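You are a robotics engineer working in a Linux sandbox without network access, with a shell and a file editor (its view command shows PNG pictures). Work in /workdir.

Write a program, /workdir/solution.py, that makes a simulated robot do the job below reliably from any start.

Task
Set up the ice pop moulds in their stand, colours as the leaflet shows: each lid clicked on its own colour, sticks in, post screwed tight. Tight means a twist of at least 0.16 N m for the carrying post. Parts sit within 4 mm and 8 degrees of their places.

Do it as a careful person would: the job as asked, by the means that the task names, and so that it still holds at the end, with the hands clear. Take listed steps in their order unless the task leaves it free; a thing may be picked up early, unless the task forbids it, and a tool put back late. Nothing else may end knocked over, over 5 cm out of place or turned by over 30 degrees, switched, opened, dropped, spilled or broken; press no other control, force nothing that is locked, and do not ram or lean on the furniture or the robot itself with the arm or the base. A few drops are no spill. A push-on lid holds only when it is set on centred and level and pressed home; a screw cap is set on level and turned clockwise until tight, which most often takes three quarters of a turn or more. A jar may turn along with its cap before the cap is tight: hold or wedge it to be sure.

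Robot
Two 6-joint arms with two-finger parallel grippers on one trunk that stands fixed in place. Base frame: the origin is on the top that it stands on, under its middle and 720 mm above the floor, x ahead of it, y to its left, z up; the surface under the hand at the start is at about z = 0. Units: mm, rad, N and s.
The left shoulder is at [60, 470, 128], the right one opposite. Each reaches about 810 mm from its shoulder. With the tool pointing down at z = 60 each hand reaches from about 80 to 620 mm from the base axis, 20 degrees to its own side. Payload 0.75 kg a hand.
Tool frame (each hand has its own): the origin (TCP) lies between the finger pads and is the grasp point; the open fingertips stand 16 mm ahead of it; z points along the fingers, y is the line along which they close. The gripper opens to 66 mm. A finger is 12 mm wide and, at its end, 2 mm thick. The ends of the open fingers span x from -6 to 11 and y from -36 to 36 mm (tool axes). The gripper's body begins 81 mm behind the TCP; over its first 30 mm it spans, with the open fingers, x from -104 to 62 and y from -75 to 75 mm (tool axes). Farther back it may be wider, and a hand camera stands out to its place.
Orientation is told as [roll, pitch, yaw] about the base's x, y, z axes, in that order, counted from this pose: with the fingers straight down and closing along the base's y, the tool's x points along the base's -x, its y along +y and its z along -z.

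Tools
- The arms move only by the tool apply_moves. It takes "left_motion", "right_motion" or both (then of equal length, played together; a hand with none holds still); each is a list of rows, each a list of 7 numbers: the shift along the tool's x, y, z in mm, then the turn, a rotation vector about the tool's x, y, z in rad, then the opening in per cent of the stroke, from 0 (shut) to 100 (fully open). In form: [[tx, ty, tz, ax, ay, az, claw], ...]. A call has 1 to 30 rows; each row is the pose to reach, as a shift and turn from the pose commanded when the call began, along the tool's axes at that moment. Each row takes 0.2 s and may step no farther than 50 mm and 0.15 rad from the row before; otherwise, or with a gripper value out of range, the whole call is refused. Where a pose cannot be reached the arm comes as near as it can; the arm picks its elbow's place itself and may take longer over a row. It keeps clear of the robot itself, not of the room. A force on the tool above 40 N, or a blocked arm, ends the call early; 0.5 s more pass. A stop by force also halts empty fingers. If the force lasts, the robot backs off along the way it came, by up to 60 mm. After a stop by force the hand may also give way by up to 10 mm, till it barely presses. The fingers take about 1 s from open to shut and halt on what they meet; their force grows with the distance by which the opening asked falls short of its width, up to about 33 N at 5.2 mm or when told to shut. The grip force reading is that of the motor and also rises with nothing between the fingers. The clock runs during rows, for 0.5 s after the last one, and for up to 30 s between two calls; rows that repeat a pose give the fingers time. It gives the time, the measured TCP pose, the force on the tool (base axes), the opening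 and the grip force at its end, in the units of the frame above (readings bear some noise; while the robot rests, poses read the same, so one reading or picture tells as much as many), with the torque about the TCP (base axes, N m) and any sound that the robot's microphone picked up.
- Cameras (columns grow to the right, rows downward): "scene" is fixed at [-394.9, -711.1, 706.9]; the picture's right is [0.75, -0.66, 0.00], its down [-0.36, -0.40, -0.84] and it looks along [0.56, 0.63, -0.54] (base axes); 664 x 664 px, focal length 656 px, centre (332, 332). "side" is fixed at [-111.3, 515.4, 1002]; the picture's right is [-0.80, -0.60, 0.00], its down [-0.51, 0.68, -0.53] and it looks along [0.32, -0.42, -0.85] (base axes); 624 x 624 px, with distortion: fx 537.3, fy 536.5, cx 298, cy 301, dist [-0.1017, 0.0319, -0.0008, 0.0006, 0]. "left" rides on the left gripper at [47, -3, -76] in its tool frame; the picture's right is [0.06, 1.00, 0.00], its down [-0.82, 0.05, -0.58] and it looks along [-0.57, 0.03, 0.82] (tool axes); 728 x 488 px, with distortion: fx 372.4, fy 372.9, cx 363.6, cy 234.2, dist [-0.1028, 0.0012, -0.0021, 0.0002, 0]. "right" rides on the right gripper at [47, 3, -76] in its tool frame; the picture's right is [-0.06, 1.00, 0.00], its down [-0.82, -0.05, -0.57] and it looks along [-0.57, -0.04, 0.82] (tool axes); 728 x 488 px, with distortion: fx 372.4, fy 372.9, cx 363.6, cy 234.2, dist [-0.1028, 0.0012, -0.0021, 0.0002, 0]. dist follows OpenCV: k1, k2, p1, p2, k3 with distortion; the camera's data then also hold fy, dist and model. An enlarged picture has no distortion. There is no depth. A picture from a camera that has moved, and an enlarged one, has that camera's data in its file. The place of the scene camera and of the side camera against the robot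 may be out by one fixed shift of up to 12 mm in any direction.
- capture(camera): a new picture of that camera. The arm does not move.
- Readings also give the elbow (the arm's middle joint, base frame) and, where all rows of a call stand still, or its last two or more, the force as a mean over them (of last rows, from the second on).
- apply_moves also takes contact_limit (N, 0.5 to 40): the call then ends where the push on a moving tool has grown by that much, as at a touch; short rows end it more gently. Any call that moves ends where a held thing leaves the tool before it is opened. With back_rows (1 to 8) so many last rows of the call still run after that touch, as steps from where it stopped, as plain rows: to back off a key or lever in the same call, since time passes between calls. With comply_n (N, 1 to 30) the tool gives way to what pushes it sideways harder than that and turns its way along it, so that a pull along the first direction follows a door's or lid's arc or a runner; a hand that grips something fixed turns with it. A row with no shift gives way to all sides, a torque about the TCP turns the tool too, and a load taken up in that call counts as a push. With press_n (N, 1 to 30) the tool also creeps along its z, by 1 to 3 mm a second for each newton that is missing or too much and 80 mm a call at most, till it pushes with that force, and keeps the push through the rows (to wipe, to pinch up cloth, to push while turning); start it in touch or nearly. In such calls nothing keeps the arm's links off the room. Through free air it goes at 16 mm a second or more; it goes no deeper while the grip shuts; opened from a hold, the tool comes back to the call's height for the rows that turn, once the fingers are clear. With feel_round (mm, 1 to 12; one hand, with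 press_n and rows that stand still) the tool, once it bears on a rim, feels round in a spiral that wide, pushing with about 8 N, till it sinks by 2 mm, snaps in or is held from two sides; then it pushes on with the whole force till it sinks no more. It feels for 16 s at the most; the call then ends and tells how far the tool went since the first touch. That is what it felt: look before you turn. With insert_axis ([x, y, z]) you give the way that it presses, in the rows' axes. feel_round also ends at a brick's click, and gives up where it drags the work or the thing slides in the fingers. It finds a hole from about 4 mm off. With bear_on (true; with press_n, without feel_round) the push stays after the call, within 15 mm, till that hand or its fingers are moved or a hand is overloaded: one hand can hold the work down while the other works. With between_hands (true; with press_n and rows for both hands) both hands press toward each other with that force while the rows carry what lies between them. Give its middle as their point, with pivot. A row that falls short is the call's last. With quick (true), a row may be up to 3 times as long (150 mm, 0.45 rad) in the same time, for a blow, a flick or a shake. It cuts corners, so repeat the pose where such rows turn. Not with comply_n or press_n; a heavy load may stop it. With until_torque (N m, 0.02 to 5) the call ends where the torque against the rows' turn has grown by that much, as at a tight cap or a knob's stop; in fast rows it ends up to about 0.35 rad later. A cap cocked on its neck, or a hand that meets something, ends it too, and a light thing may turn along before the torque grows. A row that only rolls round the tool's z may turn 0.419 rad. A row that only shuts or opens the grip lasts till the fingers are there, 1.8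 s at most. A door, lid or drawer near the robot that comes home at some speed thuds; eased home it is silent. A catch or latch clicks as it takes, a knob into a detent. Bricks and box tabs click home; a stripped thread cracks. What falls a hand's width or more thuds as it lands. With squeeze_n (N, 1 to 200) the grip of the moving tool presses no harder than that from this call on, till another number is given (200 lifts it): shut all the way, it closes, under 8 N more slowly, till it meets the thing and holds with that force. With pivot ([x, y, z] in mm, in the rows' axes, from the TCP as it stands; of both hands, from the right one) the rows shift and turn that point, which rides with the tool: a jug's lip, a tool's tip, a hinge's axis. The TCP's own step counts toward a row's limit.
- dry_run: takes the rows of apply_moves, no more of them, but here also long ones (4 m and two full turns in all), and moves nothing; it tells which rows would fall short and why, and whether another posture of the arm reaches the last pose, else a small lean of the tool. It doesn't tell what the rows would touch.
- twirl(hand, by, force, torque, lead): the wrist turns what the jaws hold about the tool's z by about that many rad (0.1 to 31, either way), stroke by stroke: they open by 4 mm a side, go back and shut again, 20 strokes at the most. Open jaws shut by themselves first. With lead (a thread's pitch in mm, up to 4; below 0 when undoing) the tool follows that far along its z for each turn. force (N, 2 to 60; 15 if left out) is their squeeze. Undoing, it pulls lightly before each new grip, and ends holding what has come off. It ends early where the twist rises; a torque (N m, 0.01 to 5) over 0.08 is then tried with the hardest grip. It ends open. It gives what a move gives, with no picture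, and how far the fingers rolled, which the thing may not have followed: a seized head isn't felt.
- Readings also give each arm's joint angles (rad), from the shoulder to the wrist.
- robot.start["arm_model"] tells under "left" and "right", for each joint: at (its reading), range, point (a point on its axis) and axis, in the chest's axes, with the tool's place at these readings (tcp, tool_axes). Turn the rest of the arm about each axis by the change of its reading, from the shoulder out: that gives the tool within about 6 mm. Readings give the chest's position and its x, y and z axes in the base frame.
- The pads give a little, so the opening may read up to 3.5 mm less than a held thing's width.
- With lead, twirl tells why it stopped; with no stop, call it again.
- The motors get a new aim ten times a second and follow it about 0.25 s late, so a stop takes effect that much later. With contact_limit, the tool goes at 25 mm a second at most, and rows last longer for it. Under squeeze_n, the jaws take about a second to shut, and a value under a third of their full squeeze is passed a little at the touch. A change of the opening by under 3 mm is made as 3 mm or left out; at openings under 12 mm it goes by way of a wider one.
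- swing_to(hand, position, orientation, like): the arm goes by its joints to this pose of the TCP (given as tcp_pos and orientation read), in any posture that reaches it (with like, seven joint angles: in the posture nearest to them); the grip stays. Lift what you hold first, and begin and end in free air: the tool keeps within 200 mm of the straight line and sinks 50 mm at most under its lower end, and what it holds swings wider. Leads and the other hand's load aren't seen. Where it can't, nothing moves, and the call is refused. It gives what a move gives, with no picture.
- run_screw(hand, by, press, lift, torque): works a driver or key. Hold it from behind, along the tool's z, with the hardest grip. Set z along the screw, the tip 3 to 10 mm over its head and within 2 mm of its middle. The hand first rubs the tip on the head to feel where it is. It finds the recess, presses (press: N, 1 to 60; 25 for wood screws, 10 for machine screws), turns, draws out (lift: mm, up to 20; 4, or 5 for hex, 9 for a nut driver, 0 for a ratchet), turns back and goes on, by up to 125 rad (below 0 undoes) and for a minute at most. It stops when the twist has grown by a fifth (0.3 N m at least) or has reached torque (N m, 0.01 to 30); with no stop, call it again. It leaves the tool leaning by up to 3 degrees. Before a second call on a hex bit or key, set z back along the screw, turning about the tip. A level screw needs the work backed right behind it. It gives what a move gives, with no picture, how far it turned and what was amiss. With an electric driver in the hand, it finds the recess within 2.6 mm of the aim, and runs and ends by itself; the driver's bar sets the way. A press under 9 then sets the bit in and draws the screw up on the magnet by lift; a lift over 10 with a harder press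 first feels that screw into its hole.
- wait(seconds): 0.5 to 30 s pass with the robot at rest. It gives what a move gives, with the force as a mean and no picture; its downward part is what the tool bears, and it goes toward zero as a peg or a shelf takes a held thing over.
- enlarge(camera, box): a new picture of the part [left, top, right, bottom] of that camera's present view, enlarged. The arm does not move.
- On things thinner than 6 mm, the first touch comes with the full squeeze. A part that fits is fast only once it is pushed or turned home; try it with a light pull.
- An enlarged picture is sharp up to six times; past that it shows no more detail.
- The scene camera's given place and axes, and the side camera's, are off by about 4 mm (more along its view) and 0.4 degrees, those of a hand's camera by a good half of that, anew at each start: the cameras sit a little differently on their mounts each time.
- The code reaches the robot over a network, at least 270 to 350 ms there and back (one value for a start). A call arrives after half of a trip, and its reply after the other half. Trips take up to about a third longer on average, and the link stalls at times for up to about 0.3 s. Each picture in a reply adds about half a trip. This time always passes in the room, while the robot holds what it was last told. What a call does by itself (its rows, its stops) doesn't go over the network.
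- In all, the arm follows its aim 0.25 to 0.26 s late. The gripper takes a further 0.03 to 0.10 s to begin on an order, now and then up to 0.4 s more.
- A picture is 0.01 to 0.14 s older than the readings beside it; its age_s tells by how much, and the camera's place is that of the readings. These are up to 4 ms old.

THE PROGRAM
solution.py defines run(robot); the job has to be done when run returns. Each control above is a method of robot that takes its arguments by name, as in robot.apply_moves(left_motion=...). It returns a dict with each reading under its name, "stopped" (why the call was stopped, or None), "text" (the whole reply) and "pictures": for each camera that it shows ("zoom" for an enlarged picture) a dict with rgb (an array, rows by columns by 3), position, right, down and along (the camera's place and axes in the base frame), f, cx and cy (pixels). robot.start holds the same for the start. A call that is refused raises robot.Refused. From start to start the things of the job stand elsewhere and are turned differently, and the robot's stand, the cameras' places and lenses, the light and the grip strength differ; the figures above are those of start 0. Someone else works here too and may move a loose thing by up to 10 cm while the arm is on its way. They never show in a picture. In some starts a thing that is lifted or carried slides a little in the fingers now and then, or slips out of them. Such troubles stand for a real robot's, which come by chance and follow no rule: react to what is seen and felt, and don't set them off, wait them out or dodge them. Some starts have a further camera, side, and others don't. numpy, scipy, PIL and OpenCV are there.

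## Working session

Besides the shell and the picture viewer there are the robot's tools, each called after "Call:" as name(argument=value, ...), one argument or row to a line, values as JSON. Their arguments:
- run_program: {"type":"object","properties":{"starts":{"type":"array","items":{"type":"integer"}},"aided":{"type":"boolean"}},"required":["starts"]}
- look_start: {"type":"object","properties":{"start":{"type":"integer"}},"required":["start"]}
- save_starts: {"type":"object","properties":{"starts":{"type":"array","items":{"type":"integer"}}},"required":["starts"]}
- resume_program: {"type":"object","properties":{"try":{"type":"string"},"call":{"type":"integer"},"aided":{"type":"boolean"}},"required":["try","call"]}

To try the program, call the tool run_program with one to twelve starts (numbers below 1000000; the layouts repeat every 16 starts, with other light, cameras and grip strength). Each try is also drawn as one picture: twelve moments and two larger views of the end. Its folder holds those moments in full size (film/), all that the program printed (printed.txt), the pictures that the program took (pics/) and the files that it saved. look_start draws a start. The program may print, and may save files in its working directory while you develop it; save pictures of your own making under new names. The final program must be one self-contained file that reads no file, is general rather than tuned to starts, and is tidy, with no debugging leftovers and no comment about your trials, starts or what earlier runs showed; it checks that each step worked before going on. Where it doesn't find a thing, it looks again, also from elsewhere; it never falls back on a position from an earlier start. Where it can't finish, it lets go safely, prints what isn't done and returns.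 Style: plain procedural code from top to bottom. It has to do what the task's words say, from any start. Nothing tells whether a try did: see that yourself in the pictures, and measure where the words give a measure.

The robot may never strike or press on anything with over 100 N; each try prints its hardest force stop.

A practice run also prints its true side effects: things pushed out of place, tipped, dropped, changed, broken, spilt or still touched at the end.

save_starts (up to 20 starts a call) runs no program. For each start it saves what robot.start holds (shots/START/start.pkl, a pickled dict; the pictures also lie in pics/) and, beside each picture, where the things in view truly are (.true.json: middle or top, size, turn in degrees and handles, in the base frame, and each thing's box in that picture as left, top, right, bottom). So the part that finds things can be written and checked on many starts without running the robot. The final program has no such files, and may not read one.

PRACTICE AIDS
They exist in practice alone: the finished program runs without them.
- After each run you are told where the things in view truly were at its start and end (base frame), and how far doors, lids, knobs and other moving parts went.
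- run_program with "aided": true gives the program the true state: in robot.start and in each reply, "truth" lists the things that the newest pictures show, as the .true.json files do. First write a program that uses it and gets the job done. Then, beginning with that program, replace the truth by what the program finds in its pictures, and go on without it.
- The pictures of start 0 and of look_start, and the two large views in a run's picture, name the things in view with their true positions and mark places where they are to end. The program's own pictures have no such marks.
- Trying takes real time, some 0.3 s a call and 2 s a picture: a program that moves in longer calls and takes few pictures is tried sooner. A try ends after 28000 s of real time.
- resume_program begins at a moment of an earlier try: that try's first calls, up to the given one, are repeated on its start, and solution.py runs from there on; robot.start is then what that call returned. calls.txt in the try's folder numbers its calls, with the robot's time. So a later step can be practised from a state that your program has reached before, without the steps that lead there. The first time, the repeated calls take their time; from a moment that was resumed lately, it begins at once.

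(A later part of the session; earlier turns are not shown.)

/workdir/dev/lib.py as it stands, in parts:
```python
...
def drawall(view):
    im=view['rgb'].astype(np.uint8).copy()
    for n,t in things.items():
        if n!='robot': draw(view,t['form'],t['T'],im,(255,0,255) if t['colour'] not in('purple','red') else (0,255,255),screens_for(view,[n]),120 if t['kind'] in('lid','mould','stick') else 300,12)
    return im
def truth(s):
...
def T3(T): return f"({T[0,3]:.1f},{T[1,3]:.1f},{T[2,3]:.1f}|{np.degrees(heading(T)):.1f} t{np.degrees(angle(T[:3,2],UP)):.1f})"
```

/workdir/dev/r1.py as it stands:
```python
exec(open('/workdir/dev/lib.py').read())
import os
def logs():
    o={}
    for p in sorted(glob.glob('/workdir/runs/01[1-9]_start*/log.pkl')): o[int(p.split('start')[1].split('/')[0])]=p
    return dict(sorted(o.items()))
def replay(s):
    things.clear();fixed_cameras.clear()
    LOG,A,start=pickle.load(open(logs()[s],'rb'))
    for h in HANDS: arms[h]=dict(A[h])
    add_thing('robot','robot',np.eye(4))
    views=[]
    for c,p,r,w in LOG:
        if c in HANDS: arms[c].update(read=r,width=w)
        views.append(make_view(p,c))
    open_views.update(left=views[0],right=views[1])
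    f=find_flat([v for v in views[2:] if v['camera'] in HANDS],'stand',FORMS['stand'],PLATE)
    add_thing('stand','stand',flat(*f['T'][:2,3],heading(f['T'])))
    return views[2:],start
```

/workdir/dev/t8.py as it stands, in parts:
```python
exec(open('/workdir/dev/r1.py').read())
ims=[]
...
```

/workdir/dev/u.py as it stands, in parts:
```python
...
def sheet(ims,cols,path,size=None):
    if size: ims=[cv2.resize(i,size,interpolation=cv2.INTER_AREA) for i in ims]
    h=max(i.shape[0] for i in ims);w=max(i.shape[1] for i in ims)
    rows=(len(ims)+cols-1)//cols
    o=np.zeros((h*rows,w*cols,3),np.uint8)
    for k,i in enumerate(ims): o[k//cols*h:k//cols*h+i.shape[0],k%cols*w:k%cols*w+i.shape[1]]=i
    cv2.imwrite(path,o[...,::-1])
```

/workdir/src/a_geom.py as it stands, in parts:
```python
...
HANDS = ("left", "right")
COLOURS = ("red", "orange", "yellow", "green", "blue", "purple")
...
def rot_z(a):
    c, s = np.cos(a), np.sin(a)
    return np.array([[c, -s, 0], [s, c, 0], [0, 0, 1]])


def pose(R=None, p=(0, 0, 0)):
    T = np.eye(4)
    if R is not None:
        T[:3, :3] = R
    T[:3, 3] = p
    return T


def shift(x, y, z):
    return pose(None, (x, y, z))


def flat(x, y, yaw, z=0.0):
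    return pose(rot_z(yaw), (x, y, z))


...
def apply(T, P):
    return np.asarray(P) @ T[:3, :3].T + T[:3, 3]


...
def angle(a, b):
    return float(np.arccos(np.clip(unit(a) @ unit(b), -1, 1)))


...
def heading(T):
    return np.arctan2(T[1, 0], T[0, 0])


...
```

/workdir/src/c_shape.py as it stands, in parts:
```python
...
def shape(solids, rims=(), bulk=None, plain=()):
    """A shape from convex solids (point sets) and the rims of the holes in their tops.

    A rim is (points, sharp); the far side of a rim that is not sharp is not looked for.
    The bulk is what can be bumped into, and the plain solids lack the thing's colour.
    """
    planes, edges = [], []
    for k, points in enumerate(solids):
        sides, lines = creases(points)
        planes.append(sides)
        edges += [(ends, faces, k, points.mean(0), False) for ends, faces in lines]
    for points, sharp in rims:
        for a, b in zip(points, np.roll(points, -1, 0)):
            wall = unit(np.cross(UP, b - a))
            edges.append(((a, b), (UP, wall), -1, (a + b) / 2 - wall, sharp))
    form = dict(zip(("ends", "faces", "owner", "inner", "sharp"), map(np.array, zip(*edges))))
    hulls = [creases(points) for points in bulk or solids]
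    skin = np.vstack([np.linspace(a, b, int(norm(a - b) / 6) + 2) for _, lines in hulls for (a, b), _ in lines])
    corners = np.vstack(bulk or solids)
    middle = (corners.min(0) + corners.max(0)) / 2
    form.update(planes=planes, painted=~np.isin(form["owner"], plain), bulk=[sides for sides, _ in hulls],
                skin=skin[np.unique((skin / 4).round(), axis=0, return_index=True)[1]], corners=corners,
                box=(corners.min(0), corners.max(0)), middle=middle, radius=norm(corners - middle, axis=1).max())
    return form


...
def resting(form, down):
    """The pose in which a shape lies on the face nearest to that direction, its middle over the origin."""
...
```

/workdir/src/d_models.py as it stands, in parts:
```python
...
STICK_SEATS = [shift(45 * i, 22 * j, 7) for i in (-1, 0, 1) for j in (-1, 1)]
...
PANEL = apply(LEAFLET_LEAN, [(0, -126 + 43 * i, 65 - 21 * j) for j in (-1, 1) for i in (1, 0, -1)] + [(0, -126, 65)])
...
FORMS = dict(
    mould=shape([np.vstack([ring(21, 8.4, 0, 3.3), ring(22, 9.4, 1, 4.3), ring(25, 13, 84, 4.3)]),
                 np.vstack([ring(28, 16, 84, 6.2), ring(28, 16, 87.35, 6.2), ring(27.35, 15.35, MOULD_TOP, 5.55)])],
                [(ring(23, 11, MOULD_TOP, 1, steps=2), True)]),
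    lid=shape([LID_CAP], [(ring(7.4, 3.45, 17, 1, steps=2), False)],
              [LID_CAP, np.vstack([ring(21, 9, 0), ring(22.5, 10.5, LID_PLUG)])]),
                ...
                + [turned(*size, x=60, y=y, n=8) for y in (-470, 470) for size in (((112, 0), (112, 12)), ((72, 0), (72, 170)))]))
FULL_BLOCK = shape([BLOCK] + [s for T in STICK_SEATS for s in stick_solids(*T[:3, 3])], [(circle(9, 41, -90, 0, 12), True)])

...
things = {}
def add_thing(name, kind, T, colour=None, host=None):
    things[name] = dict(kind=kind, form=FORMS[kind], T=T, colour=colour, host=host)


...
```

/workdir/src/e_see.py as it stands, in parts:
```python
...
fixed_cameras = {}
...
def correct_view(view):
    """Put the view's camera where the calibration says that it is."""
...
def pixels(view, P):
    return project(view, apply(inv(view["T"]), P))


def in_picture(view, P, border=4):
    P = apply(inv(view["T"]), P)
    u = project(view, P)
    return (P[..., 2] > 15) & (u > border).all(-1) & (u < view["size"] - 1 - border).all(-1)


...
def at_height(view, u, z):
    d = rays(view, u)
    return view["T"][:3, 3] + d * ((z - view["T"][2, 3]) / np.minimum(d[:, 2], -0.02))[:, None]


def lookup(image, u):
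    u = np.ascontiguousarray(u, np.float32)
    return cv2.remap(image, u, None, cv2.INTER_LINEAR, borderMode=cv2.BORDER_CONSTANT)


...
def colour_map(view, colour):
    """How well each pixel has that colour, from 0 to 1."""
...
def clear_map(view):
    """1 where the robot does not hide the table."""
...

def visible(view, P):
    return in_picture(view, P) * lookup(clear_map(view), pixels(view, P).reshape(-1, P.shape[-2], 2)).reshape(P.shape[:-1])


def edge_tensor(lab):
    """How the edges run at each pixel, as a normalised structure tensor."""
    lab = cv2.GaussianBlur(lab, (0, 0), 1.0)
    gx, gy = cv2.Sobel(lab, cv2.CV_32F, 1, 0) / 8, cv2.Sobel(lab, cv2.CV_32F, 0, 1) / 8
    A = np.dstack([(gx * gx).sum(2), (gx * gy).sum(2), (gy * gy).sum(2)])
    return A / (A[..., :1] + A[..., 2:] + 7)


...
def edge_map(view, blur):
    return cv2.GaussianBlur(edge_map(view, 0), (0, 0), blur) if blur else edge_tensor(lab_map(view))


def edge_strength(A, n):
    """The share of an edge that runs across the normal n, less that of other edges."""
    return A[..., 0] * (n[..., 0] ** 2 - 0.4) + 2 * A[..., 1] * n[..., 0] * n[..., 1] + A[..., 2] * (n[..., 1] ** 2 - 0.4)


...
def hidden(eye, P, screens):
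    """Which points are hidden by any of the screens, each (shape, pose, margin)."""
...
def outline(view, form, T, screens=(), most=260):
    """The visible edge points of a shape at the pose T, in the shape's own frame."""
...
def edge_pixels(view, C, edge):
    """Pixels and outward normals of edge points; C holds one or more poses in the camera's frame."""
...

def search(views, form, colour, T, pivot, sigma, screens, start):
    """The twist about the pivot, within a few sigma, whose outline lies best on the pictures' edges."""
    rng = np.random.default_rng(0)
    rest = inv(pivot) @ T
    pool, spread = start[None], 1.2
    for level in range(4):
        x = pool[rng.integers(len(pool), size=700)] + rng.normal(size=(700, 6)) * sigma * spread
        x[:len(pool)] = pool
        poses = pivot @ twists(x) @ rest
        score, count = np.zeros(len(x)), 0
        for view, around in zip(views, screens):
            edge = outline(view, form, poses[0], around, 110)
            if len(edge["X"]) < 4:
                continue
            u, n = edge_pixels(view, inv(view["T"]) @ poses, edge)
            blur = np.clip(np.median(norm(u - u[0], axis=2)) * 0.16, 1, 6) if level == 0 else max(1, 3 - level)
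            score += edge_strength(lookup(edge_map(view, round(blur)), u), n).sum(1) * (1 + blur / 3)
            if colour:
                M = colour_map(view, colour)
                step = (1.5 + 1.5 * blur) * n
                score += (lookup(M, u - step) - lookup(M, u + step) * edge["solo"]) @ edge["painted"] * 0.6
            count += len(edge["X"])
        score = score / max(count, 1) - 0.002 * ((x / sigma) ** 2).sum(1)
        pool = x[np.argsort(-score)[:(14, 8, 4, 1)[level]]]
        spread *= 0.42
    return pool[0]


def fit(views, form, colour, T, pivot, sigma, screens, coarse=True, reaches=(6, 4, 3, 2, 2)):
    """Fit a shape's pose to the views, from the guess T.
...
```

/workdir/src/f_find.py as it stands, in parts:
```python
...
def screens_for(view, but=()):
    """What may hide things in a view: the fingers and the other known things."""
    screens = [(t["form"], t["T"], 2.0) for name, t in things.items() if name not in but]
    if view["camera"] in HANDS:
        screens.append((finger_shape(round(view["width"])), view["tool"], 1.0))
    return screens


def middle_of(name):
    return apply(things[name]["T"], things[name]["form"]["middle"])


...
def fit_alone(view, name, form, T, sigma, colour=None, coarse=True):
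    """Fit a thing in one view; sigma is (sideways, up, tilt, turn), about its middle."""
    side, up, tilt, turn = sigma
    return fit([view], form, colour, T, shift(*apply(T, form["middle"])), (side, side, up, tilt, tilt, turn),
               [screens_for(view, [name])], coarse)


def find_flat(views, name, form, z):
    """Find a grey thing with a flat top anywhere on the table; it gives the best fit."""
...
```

View /workdir/v/a.png

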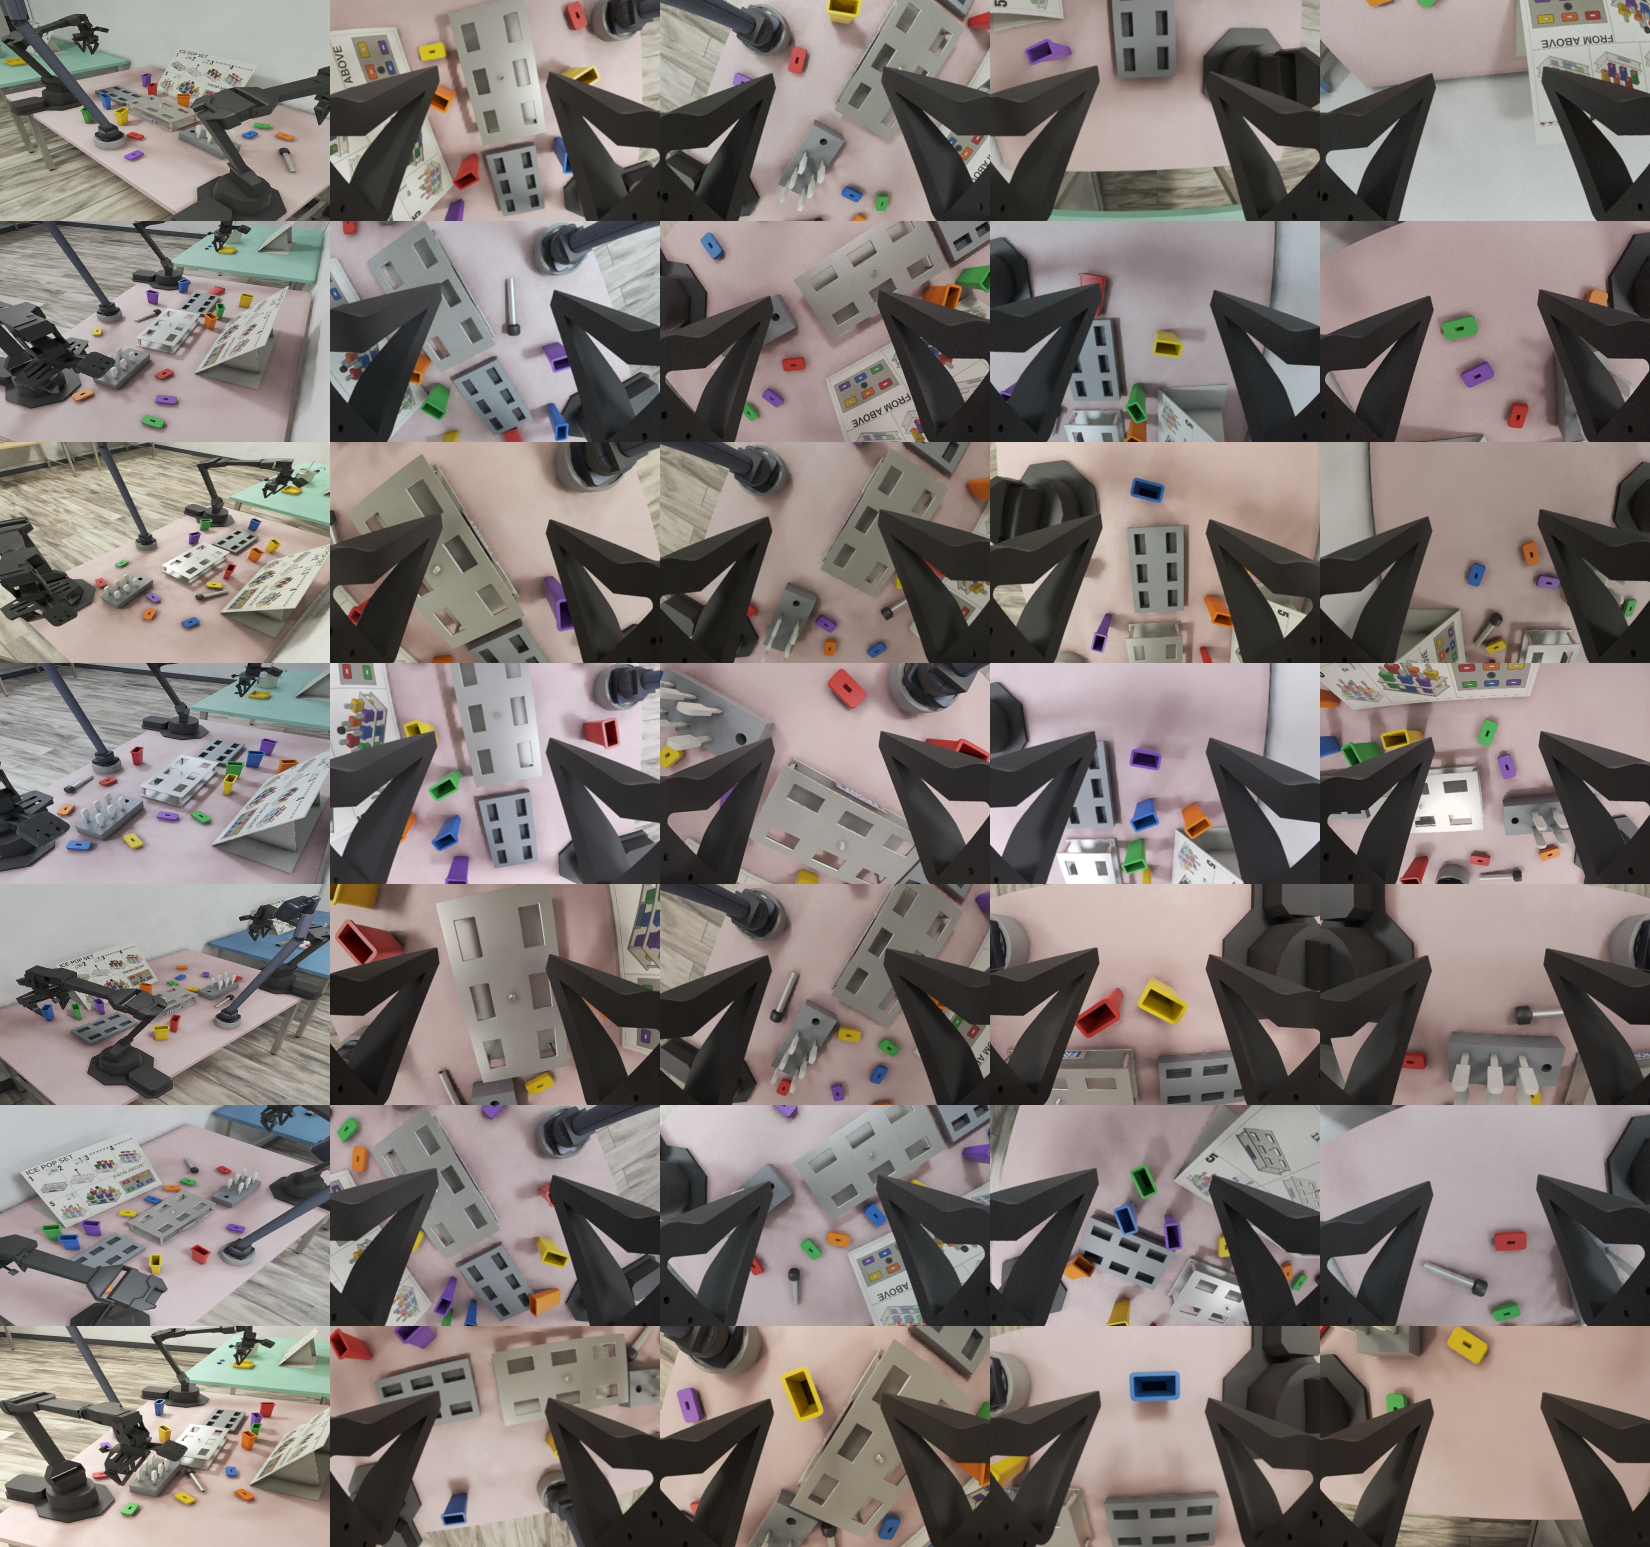

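```bash
cd /workdir; python - <<'E'
p='src/e_see.py';s=open(p).read()
a=s.index('def visible(');b=s.index('def edge_tensor(')
s=s[:a]+'''def at_points(view, image, P):
    """The values of a view's map at the points P."""
    return lookup(image, pixels(view, P).reshape(-1, P.shape[-2], 2)).reshape(P.shape[:-1])


def visible(view, P):
    return in_picture(view, P) * at_points(view, clear_map(view), P).astype(float)


'''+s[b:]
old=s[s.index('            score += edge_strength(lookup(edge_map'):s.index('            count += len(edge["X"])')]
s=s.replace(old,'            score += outline_score(view, edge, u, n, colour, blur)\n')
s=s.replace('def search(views','''def outline_score(view, edge, u, n, colour, blur):
    """For each set of pixels u, how much of an outline lies on edges and has the colour just inside."""
    score = edge_strength(lookup(edge_map(view, round(blur)), u), n).sum(1) * (1 + blur / 3)
    if colour:
        M = colour_map(view, colour)
        step = (1.5 + 1.5 * blur) * n
        score += (lookup(M, u - step) - lookup(M, u + step) * edge["solo"]) @ edge["painted"] * 0.6
    return score


def search(views''')
open(p,'w').write(s)
p='src/c_shape.py';s=open(p).read()
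s=s.replace('''corners=corners,
''','''corners=corners,
                paint=np.vstack([points for k, points in enumerate(bulk or solids) if k not in plain]),
''')
open(p,'w').write(s)
p='src/d_models.py';s=open(p).read()
s=s.replace('''FULL_BLOCK =''','''RESTS = dict(mould=((0, 0, -1), (0, 0, 1), (0, 1, -0.08), (1, 0, -0.07)), lid=((0, 0, -1), (0, 0, 1), (0, 1, 0)),
             post=((1, 0, -0.07), (0, 0, 1)), stick=((0, 1, 0),))
FULL_BLOCK =''')
open(p,'w').write(s)
E
cat >> src/f_find.py <<'E'


def weight_in(view, P, but=()):
    """How much a view tells about the points P: nothing where they are hidden, little from afar."""
    eye = view["T"][:3, 3]
    weight = visible(view, P) * np.clip(330 / norm(P - eye, axis=-1), 0, 1) ** 2
    if weight.any():
        weight *= ~hidden(eye, P.reshape(-1, 3), screens_for(view, but)).reshape(weight.shape)
    return weight


def colours_at(views, P, colours, but=()):
    """How much of each colour the views show at the points P."""
    total, weight = np.zeros((len(colours),) + P.shape[:-1]), 0.15
    for view in views:
        w = weight_in(view, P, but)
        if w.any():
            total += [w * at_points(view, colour_map(view, colour), P) for colour in colours]
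            weight = weight + w
    return total / weight


def best_views(views, name, T, form, count):
    P = apply(T, form["skin"][::len(form["skin"]) // 30 + 1])
    return sorted(views, key=lambda view: -weight_in(view, P, [name]).sum())[:count]


def find_leaflet(views):
    """Find the leaflet by its plan of the stand; it gives the pose, the colours in the slots' order and how sure they are."""
    spot, steps = np.array([500.0, 0, 0]), np.array([8, 8, 0.17])
    for counts in ((16, 55, 3), (4, 4, 5)):
        grid = spot + steps * np.array(list(itertools.product(*[range(-n, n + 1) for n in counts])))
        cells = PANEL - PANEL[6] * (1, 1, 0)
        P = np.einsum("nij,kj->nki", Rotation.from_euler("z", grid[:, 2]).as_matrix(), cells) + grid[:, None] * (1, 1, 0)
        seen = colours_at(views, P, COLOURS + ("dark",), things)
        best = (seen[:6, :, :6].max(2).sum(0) + seen[6, :, 6]).argmax()
        spot, steps = grid[best], steps / 4
    T = flat(*spot) @ shift(*PANEL[6] * (-1, -1, 0))
    near = best_views(views, "leaflet", T, FORMS["leaflet"], 5)
    T = fit(near, FORMS["leaflet"], None, T, flat(*spot), (4, 4, 0.5, 0.002, 0.002, 0.05), [screens_for(v) for v in near])["T"]
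    seen = seen[:6, best, :6]
    order = max(itertools.permutations(range(6)), key=lambda order: seen[order, range(6)].sum())
    return T, [COLOURS[k] for k in order], seen[order, range(6)].min()


def patches(view, colour):
    """The convex outlines of the patches of a colour."""
    mask = cv2.morphologyEx((colour_map(view, colour) > 0.5).astype(np.uint8), cv2.MORPH_CLOSE, np.ones((3, 3)))
    contours = cv2.findContours(mask * clear_map(view), cv2.RETR_EXTERNAL, cv2.CHAIN_APPROX_SIMPLE)[0]
    return [cv2.convexHull(c).astype(np.float32) for c in contours if cv2.contourArea(c) > 40]


def centroid(polygon):
    m = cv2.moments(polygon)
    return np.array([m["m10"], m["m01"]]) / max(m["m00"], 1e-6)


def supports(view, u, height, but):
    """The levels on which a thing might rest whose middle, that high over its foot, is seen at the pixel u."""
    levels = np.arange(110.0, 0, -1)
    feet = at_height(view, np.tile(u, (len(levels), 1)), levels + height) - (0, 0, height + 0.5)
    inside = np.zeros(len(levels), bool)
    for name, thing in things.items():
        if name not in but and thing["kind"] not in ("robot", "leaflet"):
            P = apply(inv(thing["T"]), feet)
            for planes in thing["form"]["bulk"]:
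                inside |= (P @ planes[:, :3].T + planes[:, 3]).max(1) < 0
    return [0.0] + list(levels[inside][:1])


def guesses(view, name, kind, colour, fallen):
    """Resting poses of a thing whose coloured part would look like a patch in the view, each with its likeness."""
    form, out = FORMS[kind], []
    for patch, down in itertools.product(patches(view, colour), RESTS[kind]):
        rest = resting(form, np.array(down))
        paint = apply(rest, form["paint"])
        middle = (paint.min(0) + paint.max(0)) / 2
        area, u = cv2.contourArea(patch), centroid(patch)
        for level in supports(view, u, middle[2], [name]) if fallen else [0.0]:
            spot = at_height(view, u, level + middle[2])[0]
            if not (-90 < spot[0] < WALL and abs(spot[1]) < 680):
                continue
            found = []
            for yaw in np.radians(np.arange(0, 180 if abs(down[2]) == 1 else 360, 12)):
                T = pose(rot_z(yaw), spot) @ shift(*-middle)
                hull = cv2.convexHull(pixels(view, apply(T, paint)).astype(np.float32))
                size = cv2.contourArea(hull)
                if not 0.4 < area / size < 2.5:
                    break
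                off = u - centroid(hull)
                common = cv2.intersectConvexConvex(hull + off.astype(np.float32), patch)[0]
                found.append((min(common / (area + size - common), 1), shift(*at_height(view, u + off, spot[2])[0] - spot) @ T @ rest))
            out += sorted(found, key=lambda f: -f[0])[:1]
    return [(likeness, T) for likeness, T in out if likeness > 0.55]


def agreement(views, name, kind, colour, T):
    """How well the views bear out a thing at the pose T: about 1 if it is there."""
    score, count = 0, 8
    for view in views:
        edge = outline(view, FORMS[kind], T, screens_for(view, [name]), 80)
        if len(edge["X"]) >= 4:
            u, n = edge_pixels(view, (inv(view["T"]) @ T)[None], edge)
            score += outline_score(view, edge, u, n, colour, 1.5)[0]
            count += len(edge["X"])
    return score / count


def find_loose(views, name, kind, colour, fallen=False):
    """Find a loose part by its colour; it gives the pose and how well the views agree with it."""
    form = FORMS[kind]
    found = [(likeness, T, view) for view in views for likeness, T in guesses(view, name, kind, colour, fallen)]
    if not found:
        return None, 0.0
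    core = form["paint"].mean(0)
    core = core + 0.7 * (form["paint"][::len(form["paint"]) // 12] - core)
    filled = colours_at(views, np.array([apply(T, core) for _, T, _ in found]), [colour], [name])[0].mean(1)
    tried, best = [], (None, 0.0)
    for k in np.argsort(-filled * [f[0] ** 2 for f in found])[:12]:
        T = found[k][1]
        if len(tried) == 4 or filled[k] < 0.35:
            break
        if any(norm(T[:3, 3] - U[:3, 3]) < 8 and angle(T[:3, 2], U[:3, 2]) < 0.3 for U in tried):
            continue
        tried.append(T)
        near = best_views(views, name, T, form, 4)
        if kind == "post":
            knob = shift(*apply(T, core.mean(0)))
            T = max((knob @ flat(0, 0, yaw) @ inv(knob) @ T for yaw in np.radians(np.arange(0, 360, 5))),
                    key=lambda U: agreement(near[:2], name, kind, colour, U))
        fits = [fit_alone(near[0], name, form, T, (3, 1, 0.01, 0.15), colour),
                fit(near[:3], form, colour, T, shift(*apply(T, form["middle"])), (6, 6, 8, 0.25, 0.25, 0.25),
                    [screens_for(view, [name]) for view in near])]
        for U, bonus in ((fits[0]["T"], 1.0), (fits[1]["T"], 0.85)):
            best = max(best, (U, bonus * agreement(near, name, kind, colour, U)), key=lambda b: b[1])
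    return best


E
cat > dev/t9.py <<'E'
exec(open('/workdir/dev/r1.py').read())
WALL=690
for s in ([int(a) for a in sys.argv[1:]] or logs()):
    views,start=replay(s);t0=time.time()
    for v in views:
        if v['camera'] not in HANDS:
            f=fit([v],FORMS['stand'],None,things['stand']['T'],v['T'],(7,7,9,.005,.005,.005),[[]])
            fixed_cameras[v['camera']]=things['stand']['T']@inv(f['T'])@v['T'];correct_view(v);print(' fix',v['camera'],round(f['quality'],2),f['x'][:3])
    T,order,sure=find_leaflet(views);add_thing('leaflet','leaflet',T);print(s,'leaflet',T3(T),order,round(sure,2),round(time.time()-t0,1))
    for n,form,z in (('block',FULL_BLOCK,41),('tray',FORMS['tray'],23)):
        f=find_flat(views,n,form,z);add_thing(n,n,f['T']);print(' ',n,T3(f['T']),round(f['quality'],2),round(f['seen'],2),round(time.time()-t0,1))
    tr,st=truth(s)
    for k,S in enumerate(STICK_SEATS): add_thing(f'stick{k}','stick',things['block']['T']@S,'white','block')
    print('  sticks',np.array([min(norm(things[f'stick{k}']['T'][:2,3]-x['centre'][:2]) for k in range(6)) for x in st]))
    for kind in('mould','lid','post'):
        for c in (COLOURS if kind!='post' else ['dark']):
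            n=f'{c} {kind}';T,a=find_loose(views,n,kind,c)
            if T is None: print('  NONE',n);continue
            add_thing(n,kind,T,c)
            print('  ',n,T3(T),round(a,2),(middle_of(n)-tr[n]['centre']).round(1) if n in tr else '',round((np.degrees(heading(T))-tr[n]['yaw']+90)%180-90,1) if n in tr else '',round(time.time()-t0,1))
    sheet([drawall(v) for v in views],5,f'v/sv{s}.png',(364,244))
E
python dev/t9.py 0 10
```

```text
 fix scene 0.91 [ 1.17 -8.8  -0.97]
 fix side 0.93 [-2.17  1.63 -0.94]
0 leaflet (469.8,120.3,0.5|1.0 t0.0) ['red', 'orange', 'yellow', 'green', 'blue', 'purple'] 0.85 11.9
  block (221.3,-238.9,-1.1|-90.8 t0.3) 0.95 0.72 19.4
  tray (290.3,358.9,1.2|-90.4 t0.1) 1.0 0.97 26.7
  sticks [4.27 3.92 4.53 4.39 4.05 4.64]
   red mould (398.9,263.4,-0.6|19.7 t0.3) 1.19 [ 1.2 -2.6 -0.6] -1.3 30.7
   orange mould (403.5,75.9,-2.9|139.5 t0.2) 1.2 [-0.5 -4.3 -2.9] 1.5 34.9
   yellow mould (123.1,104.2,-1.2|20.2 t0.2) 1.2 [-0.8  0.1 -1.2] -0.8 39.0
   green mould (43.7,199.4,-1.4|35.8 t0.2) 1.1 [ 1.7 -1.8 -1.4] -0.2 42.9
   blue mould (169.5,274.3,0.1|79.9 t0.5) 1.1 [ 2.2 -2.8  0.1] -1.1 46.6
   purple mould (479.5,403.4,-0.9|15.5 t0.1) 1.12 [ 1.5 -3.5 -0.9] -0.5 50.6
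   red lid (83.6,-19.3,16.7|103.0 t179.9) 1.15 [-3.4  0.7 -0.8] -1.0 53.0
   orange lid (451.9,-352.3,-2.0|93.5 t0.5) 1.25 [-7.1 -1.3 -2.5] -0.5 55.4
   yellow lid (406.9,-16.1,18.0|175.4 t179.9) 1.33 [-0.1 -3.1  0.5] -0.6 57.3
   green lid (470.1,-251.8,-2.4|120.1 t0.4) 1.29 [-5.8 -1.7 -2.9] -0.9 59.4
   blue lid (376.7,-266.0,-3.4|-1.8 t0.2) 1.22   61.6
   purple lid (-2.9,-123.3,17.6|4.0 t179.8) 1.14   64.2
   dark post (269.3,-491.1,7.8|117.2 t86.1) 0.72   73.6
 fix scene 0.87 [-0.54  4.2  -3.96]
 fix side 0.86 [ 2.84 -2.98 -1.7 ]
10 leaflet (478.4,16.0,-0.1|-6.0 t0.0) ['red', 'orange', 'yellow', 'green', 'blue', 'purple'] 0.92 13.1
  block (216.4,-328.0,0.4|-87.1 t0.3) 0.95 0.58 21.8
  tray (289.4,257.8,1.9|-90.3 t0.3) 0.94 0.9 29.6
  sticks [4.14 4.61 4.33 3.6  4.13 3.83]
   red mould (68.2,89.9,-2.8|174.4 t0.3) 0.94 [-2.6 -2.  -2.8] 0.4 33.1
   orange mould (169.7,378.5,10.8|-116.1 t66.5) 1.02 [-0.5 -1.9  0.3] -0.1 36.6
   yellow mould (134.6,207.6,-0.8|130.7 t0.3) 1.23 [-1.6 -1.3 -0.8] -0.3 40.7
   green mould (480.1,283.9,-0.7|48.4 t0.0) 1.19 [ 0.1 -3.2 -0.7] -0.6 44.6
   blue mould (400.5,286.4,-0.8|42.1 t0.1) 1.22 [-0.5 -3.6 -0.8] 0.1 49.3
   purple mould (406.9,190.9,-0.7|31.8 t0.2) 1.1 [-1.  -4.  -0.7] -0.2 53.0
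   red lid (349.2,-419.6,-3.0|168.8 t0.5) 1.29 [-3.8 -3.6 -3.5] -0.2 55.5
   orange lid (408.4,-190.5,17.2|44.6 t179.9) 1.28 [-0.6 -3.5 -0.3] -0.4 57.1
   yellow lid (408.7,37.5,-1.9|28.1 t0.4) 1.29 [-2.2 -1.6 -2.4] -0.9 58.9
   green lid (393.6,-261.9,-2.0|4.4 t0.3) 1.23 [-2.4 -2.9 -2.5] -0.6 60.7
   blue lid (404.2,-81.2,15.8|8.9 t179.8) 1.26   63.4
   purple lid (87.3,-118.5,-1.2|16.5 t0.4) 1.11   66.2
   dark post (517.7,-409.3,7.8|-145.2 t86.2) 0.7   74.2
```

```bash
cd /workdir; python -m cProfile -o /tmp/prof dev/t9.py 4 | tail -18; python -c "
import pstats;pstats.Stats('/tmp/prof').sort_stats('tottime').print_stats(16)" | cut -c1-130 | tail -22;python -c "
import pstats;pstats.Stats('/tmp/prof').sort_stats('cumtime').print_stats('string',22)" | cut -c1-130 | tail -26
```

```text
 fix side 0.92 [-3.63  0.27 -3.91]
4 leaflet (501.5,36.2,-0.0|4.7 t0.0) ['red', 'orange', 'yellow', 'green', 'blue', 'purple'] 0.71 7.8
  block (203.0,-321.2,-0.9|-84.3 t0.4) 0.96 0.7 13.2
  tray (283.6,309.4,2.7|-90.1 t0.4) 0.99 0.94 19.4
  sticks [7.99 8.73 9.15 8.84 8.32 8.77]
   red mould (415.0,28.9,-0.8|107.2 t0.5) 1.2 [-6.3 -0.9 -0.8] 0.2 23.5
   orange mould (426.4,214.5,-0.9|158.7 t0.1) 1.18 [-6.6 -0.4 -0.9] -0.3 28.8
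   yellow mould (447.8,335.4,0.1|143.9 t1.0) 1.21 [-4.6 -1.   0.1] -0.1 33.0
   green mould (91.0,322.3,-0.0|45.6 t0.7) 0.87 [-4.5 -1.7 -0. ] -7.4 36.4
   blue mould (273.1,490.1,-0.3|163.3 t0.2) 1.2 [-6.   0.2 -0.3] 0.3 40.6
   purple mould (140.0,168.5,-2.5|69.4 t0.6) 0.75 [-7.   0.  -2.5] 0.4 45.0
   red lid (84.9,-338.1,15.8|160.0 t179.8) 0.93 [-8.1 -3.1 -1.7] -1.0 48.2
   orange lid (348.8,-333.6,16.8|110.5 t180.0) 1.09 [-8.2  4.4 -0.7] 0.5 51.2
   yellow lid (415.1,-56.1,17.3|33.4 t178.1) 1.07 [-5.1  1.2 -0.2] 0.4 52.6
   green lid (36.1,-190.0,15.5|91.8 t179.7) 1.22 [-7.9 -2.  -2. ] -0.2 54.5
   blue lid (476.7,-277.2,-1.6|72.5 t0.3) 1.23   56.0
   purple lid (296.6,-263.0,25.9|171.4 t177.1) 1.01   58.0
   dark post (469.5,-56.1,7.6|-46.6 t85.8) 0.71   63.7
   Ordered by: internal time
   List reduced from 2645 to 16 due to restriction <16>

   ncalls  tottime  percall  cumtime  percall filename:lineno(function)
    47788    9.943    0.000   11.238    0.000 <string>:479(project)
     1080    7.691    0.007    7.691    0.007 {filter2D}
   379544    7.328    0.000    7.328    0.000 {method 'reduce' of 'numpy.ufunc' objects}
     2950    3.980    0.001   12.518    0.004 <string>:644(edge_pixels)
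      503    3.192    0.006    5.482    0.011 <string>:531(colour_map)
    52914    3.075    0.000    5.184    0.000 <string>:587(behind)
   219876    2.540    0.000    2.579    0.000 <string>:64(apply)
     2905    2.416    0.001    3.083    0.001 <string>:335(resting)
      753    2.239    0.003    2.239    0.003 {GaussianBlur}
    14803    2.103    0.000    2.103    0.000 {remap}
     4038    1.662    0.000    8.436    0.002 <string>:597(hidden)
     3456    0.913    0.000    8.973    0.003 <string>:613(outline)
     2920    0.845    0.000    0.845    0.000 <string>:582(edge_strength)



   ncalls  tottime  percall  cumtime  percall filename:lineno(function)
       13    0.013    0.001   44.290    3.407 <string>:940(find_loose)
      124    0.359    0.003   28.289    0.228 <string>:721(fit)
      124    0.394    0.003   22.049    0.178 <string>:697(search)
        3    0.000    0.000   15.221    5.074 <string>:822(find_flat)
      286    0.831    0.003   14.645    0.051 <string>:902(guesses)
     2950    3.980    0.001   12.518    0.004 <string>:644(edge_pixels)
        3    0.488    0.163   11.931    3.977 <string>:790(flat_candidates)
    47788    9.943    0.000   11.238    0.000 <string>:479(project)
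       74    0.002    0.000    9.902    0.134 <string>:815(fit_alone)
11585/10821    0.096    0.000    9.877    0.001 <string>:439(recall)
     3456    0.913    0.000    8.973    0.003 <string>:613(outline)
     4038    1.662    0.000    8.436    0.002 <string>:597(hidden)
       15    0.128    0.009    8.078    0.539 <string>:843(colours_at)
        1    0.008    0.008    7.499    7.499 <string>:859(find_leaflet)
     1840    0.501    0.000    7.102    0.004 <string>:687(outline_score)
    27054    0.103    0.000    5.546    0.000 <string>:491(pixels)
      503    3.192    0.006    5.482    0.011 <string>:531(colour_map)
     1386    0.075    0.000    5.326    0.004 <string>:834(weight_in)
    52914    3.075    0.000    5.184    0.000 <string>:587(behind)
      286    0.083    0.000    4.300    0.015 <string>:877(patches)
  261/178    0.005    0.000    4.105    0.023 <string>:577(edge_map)
        1    0.000    0.000    3.721    3.721 <string>:7(replay)
```

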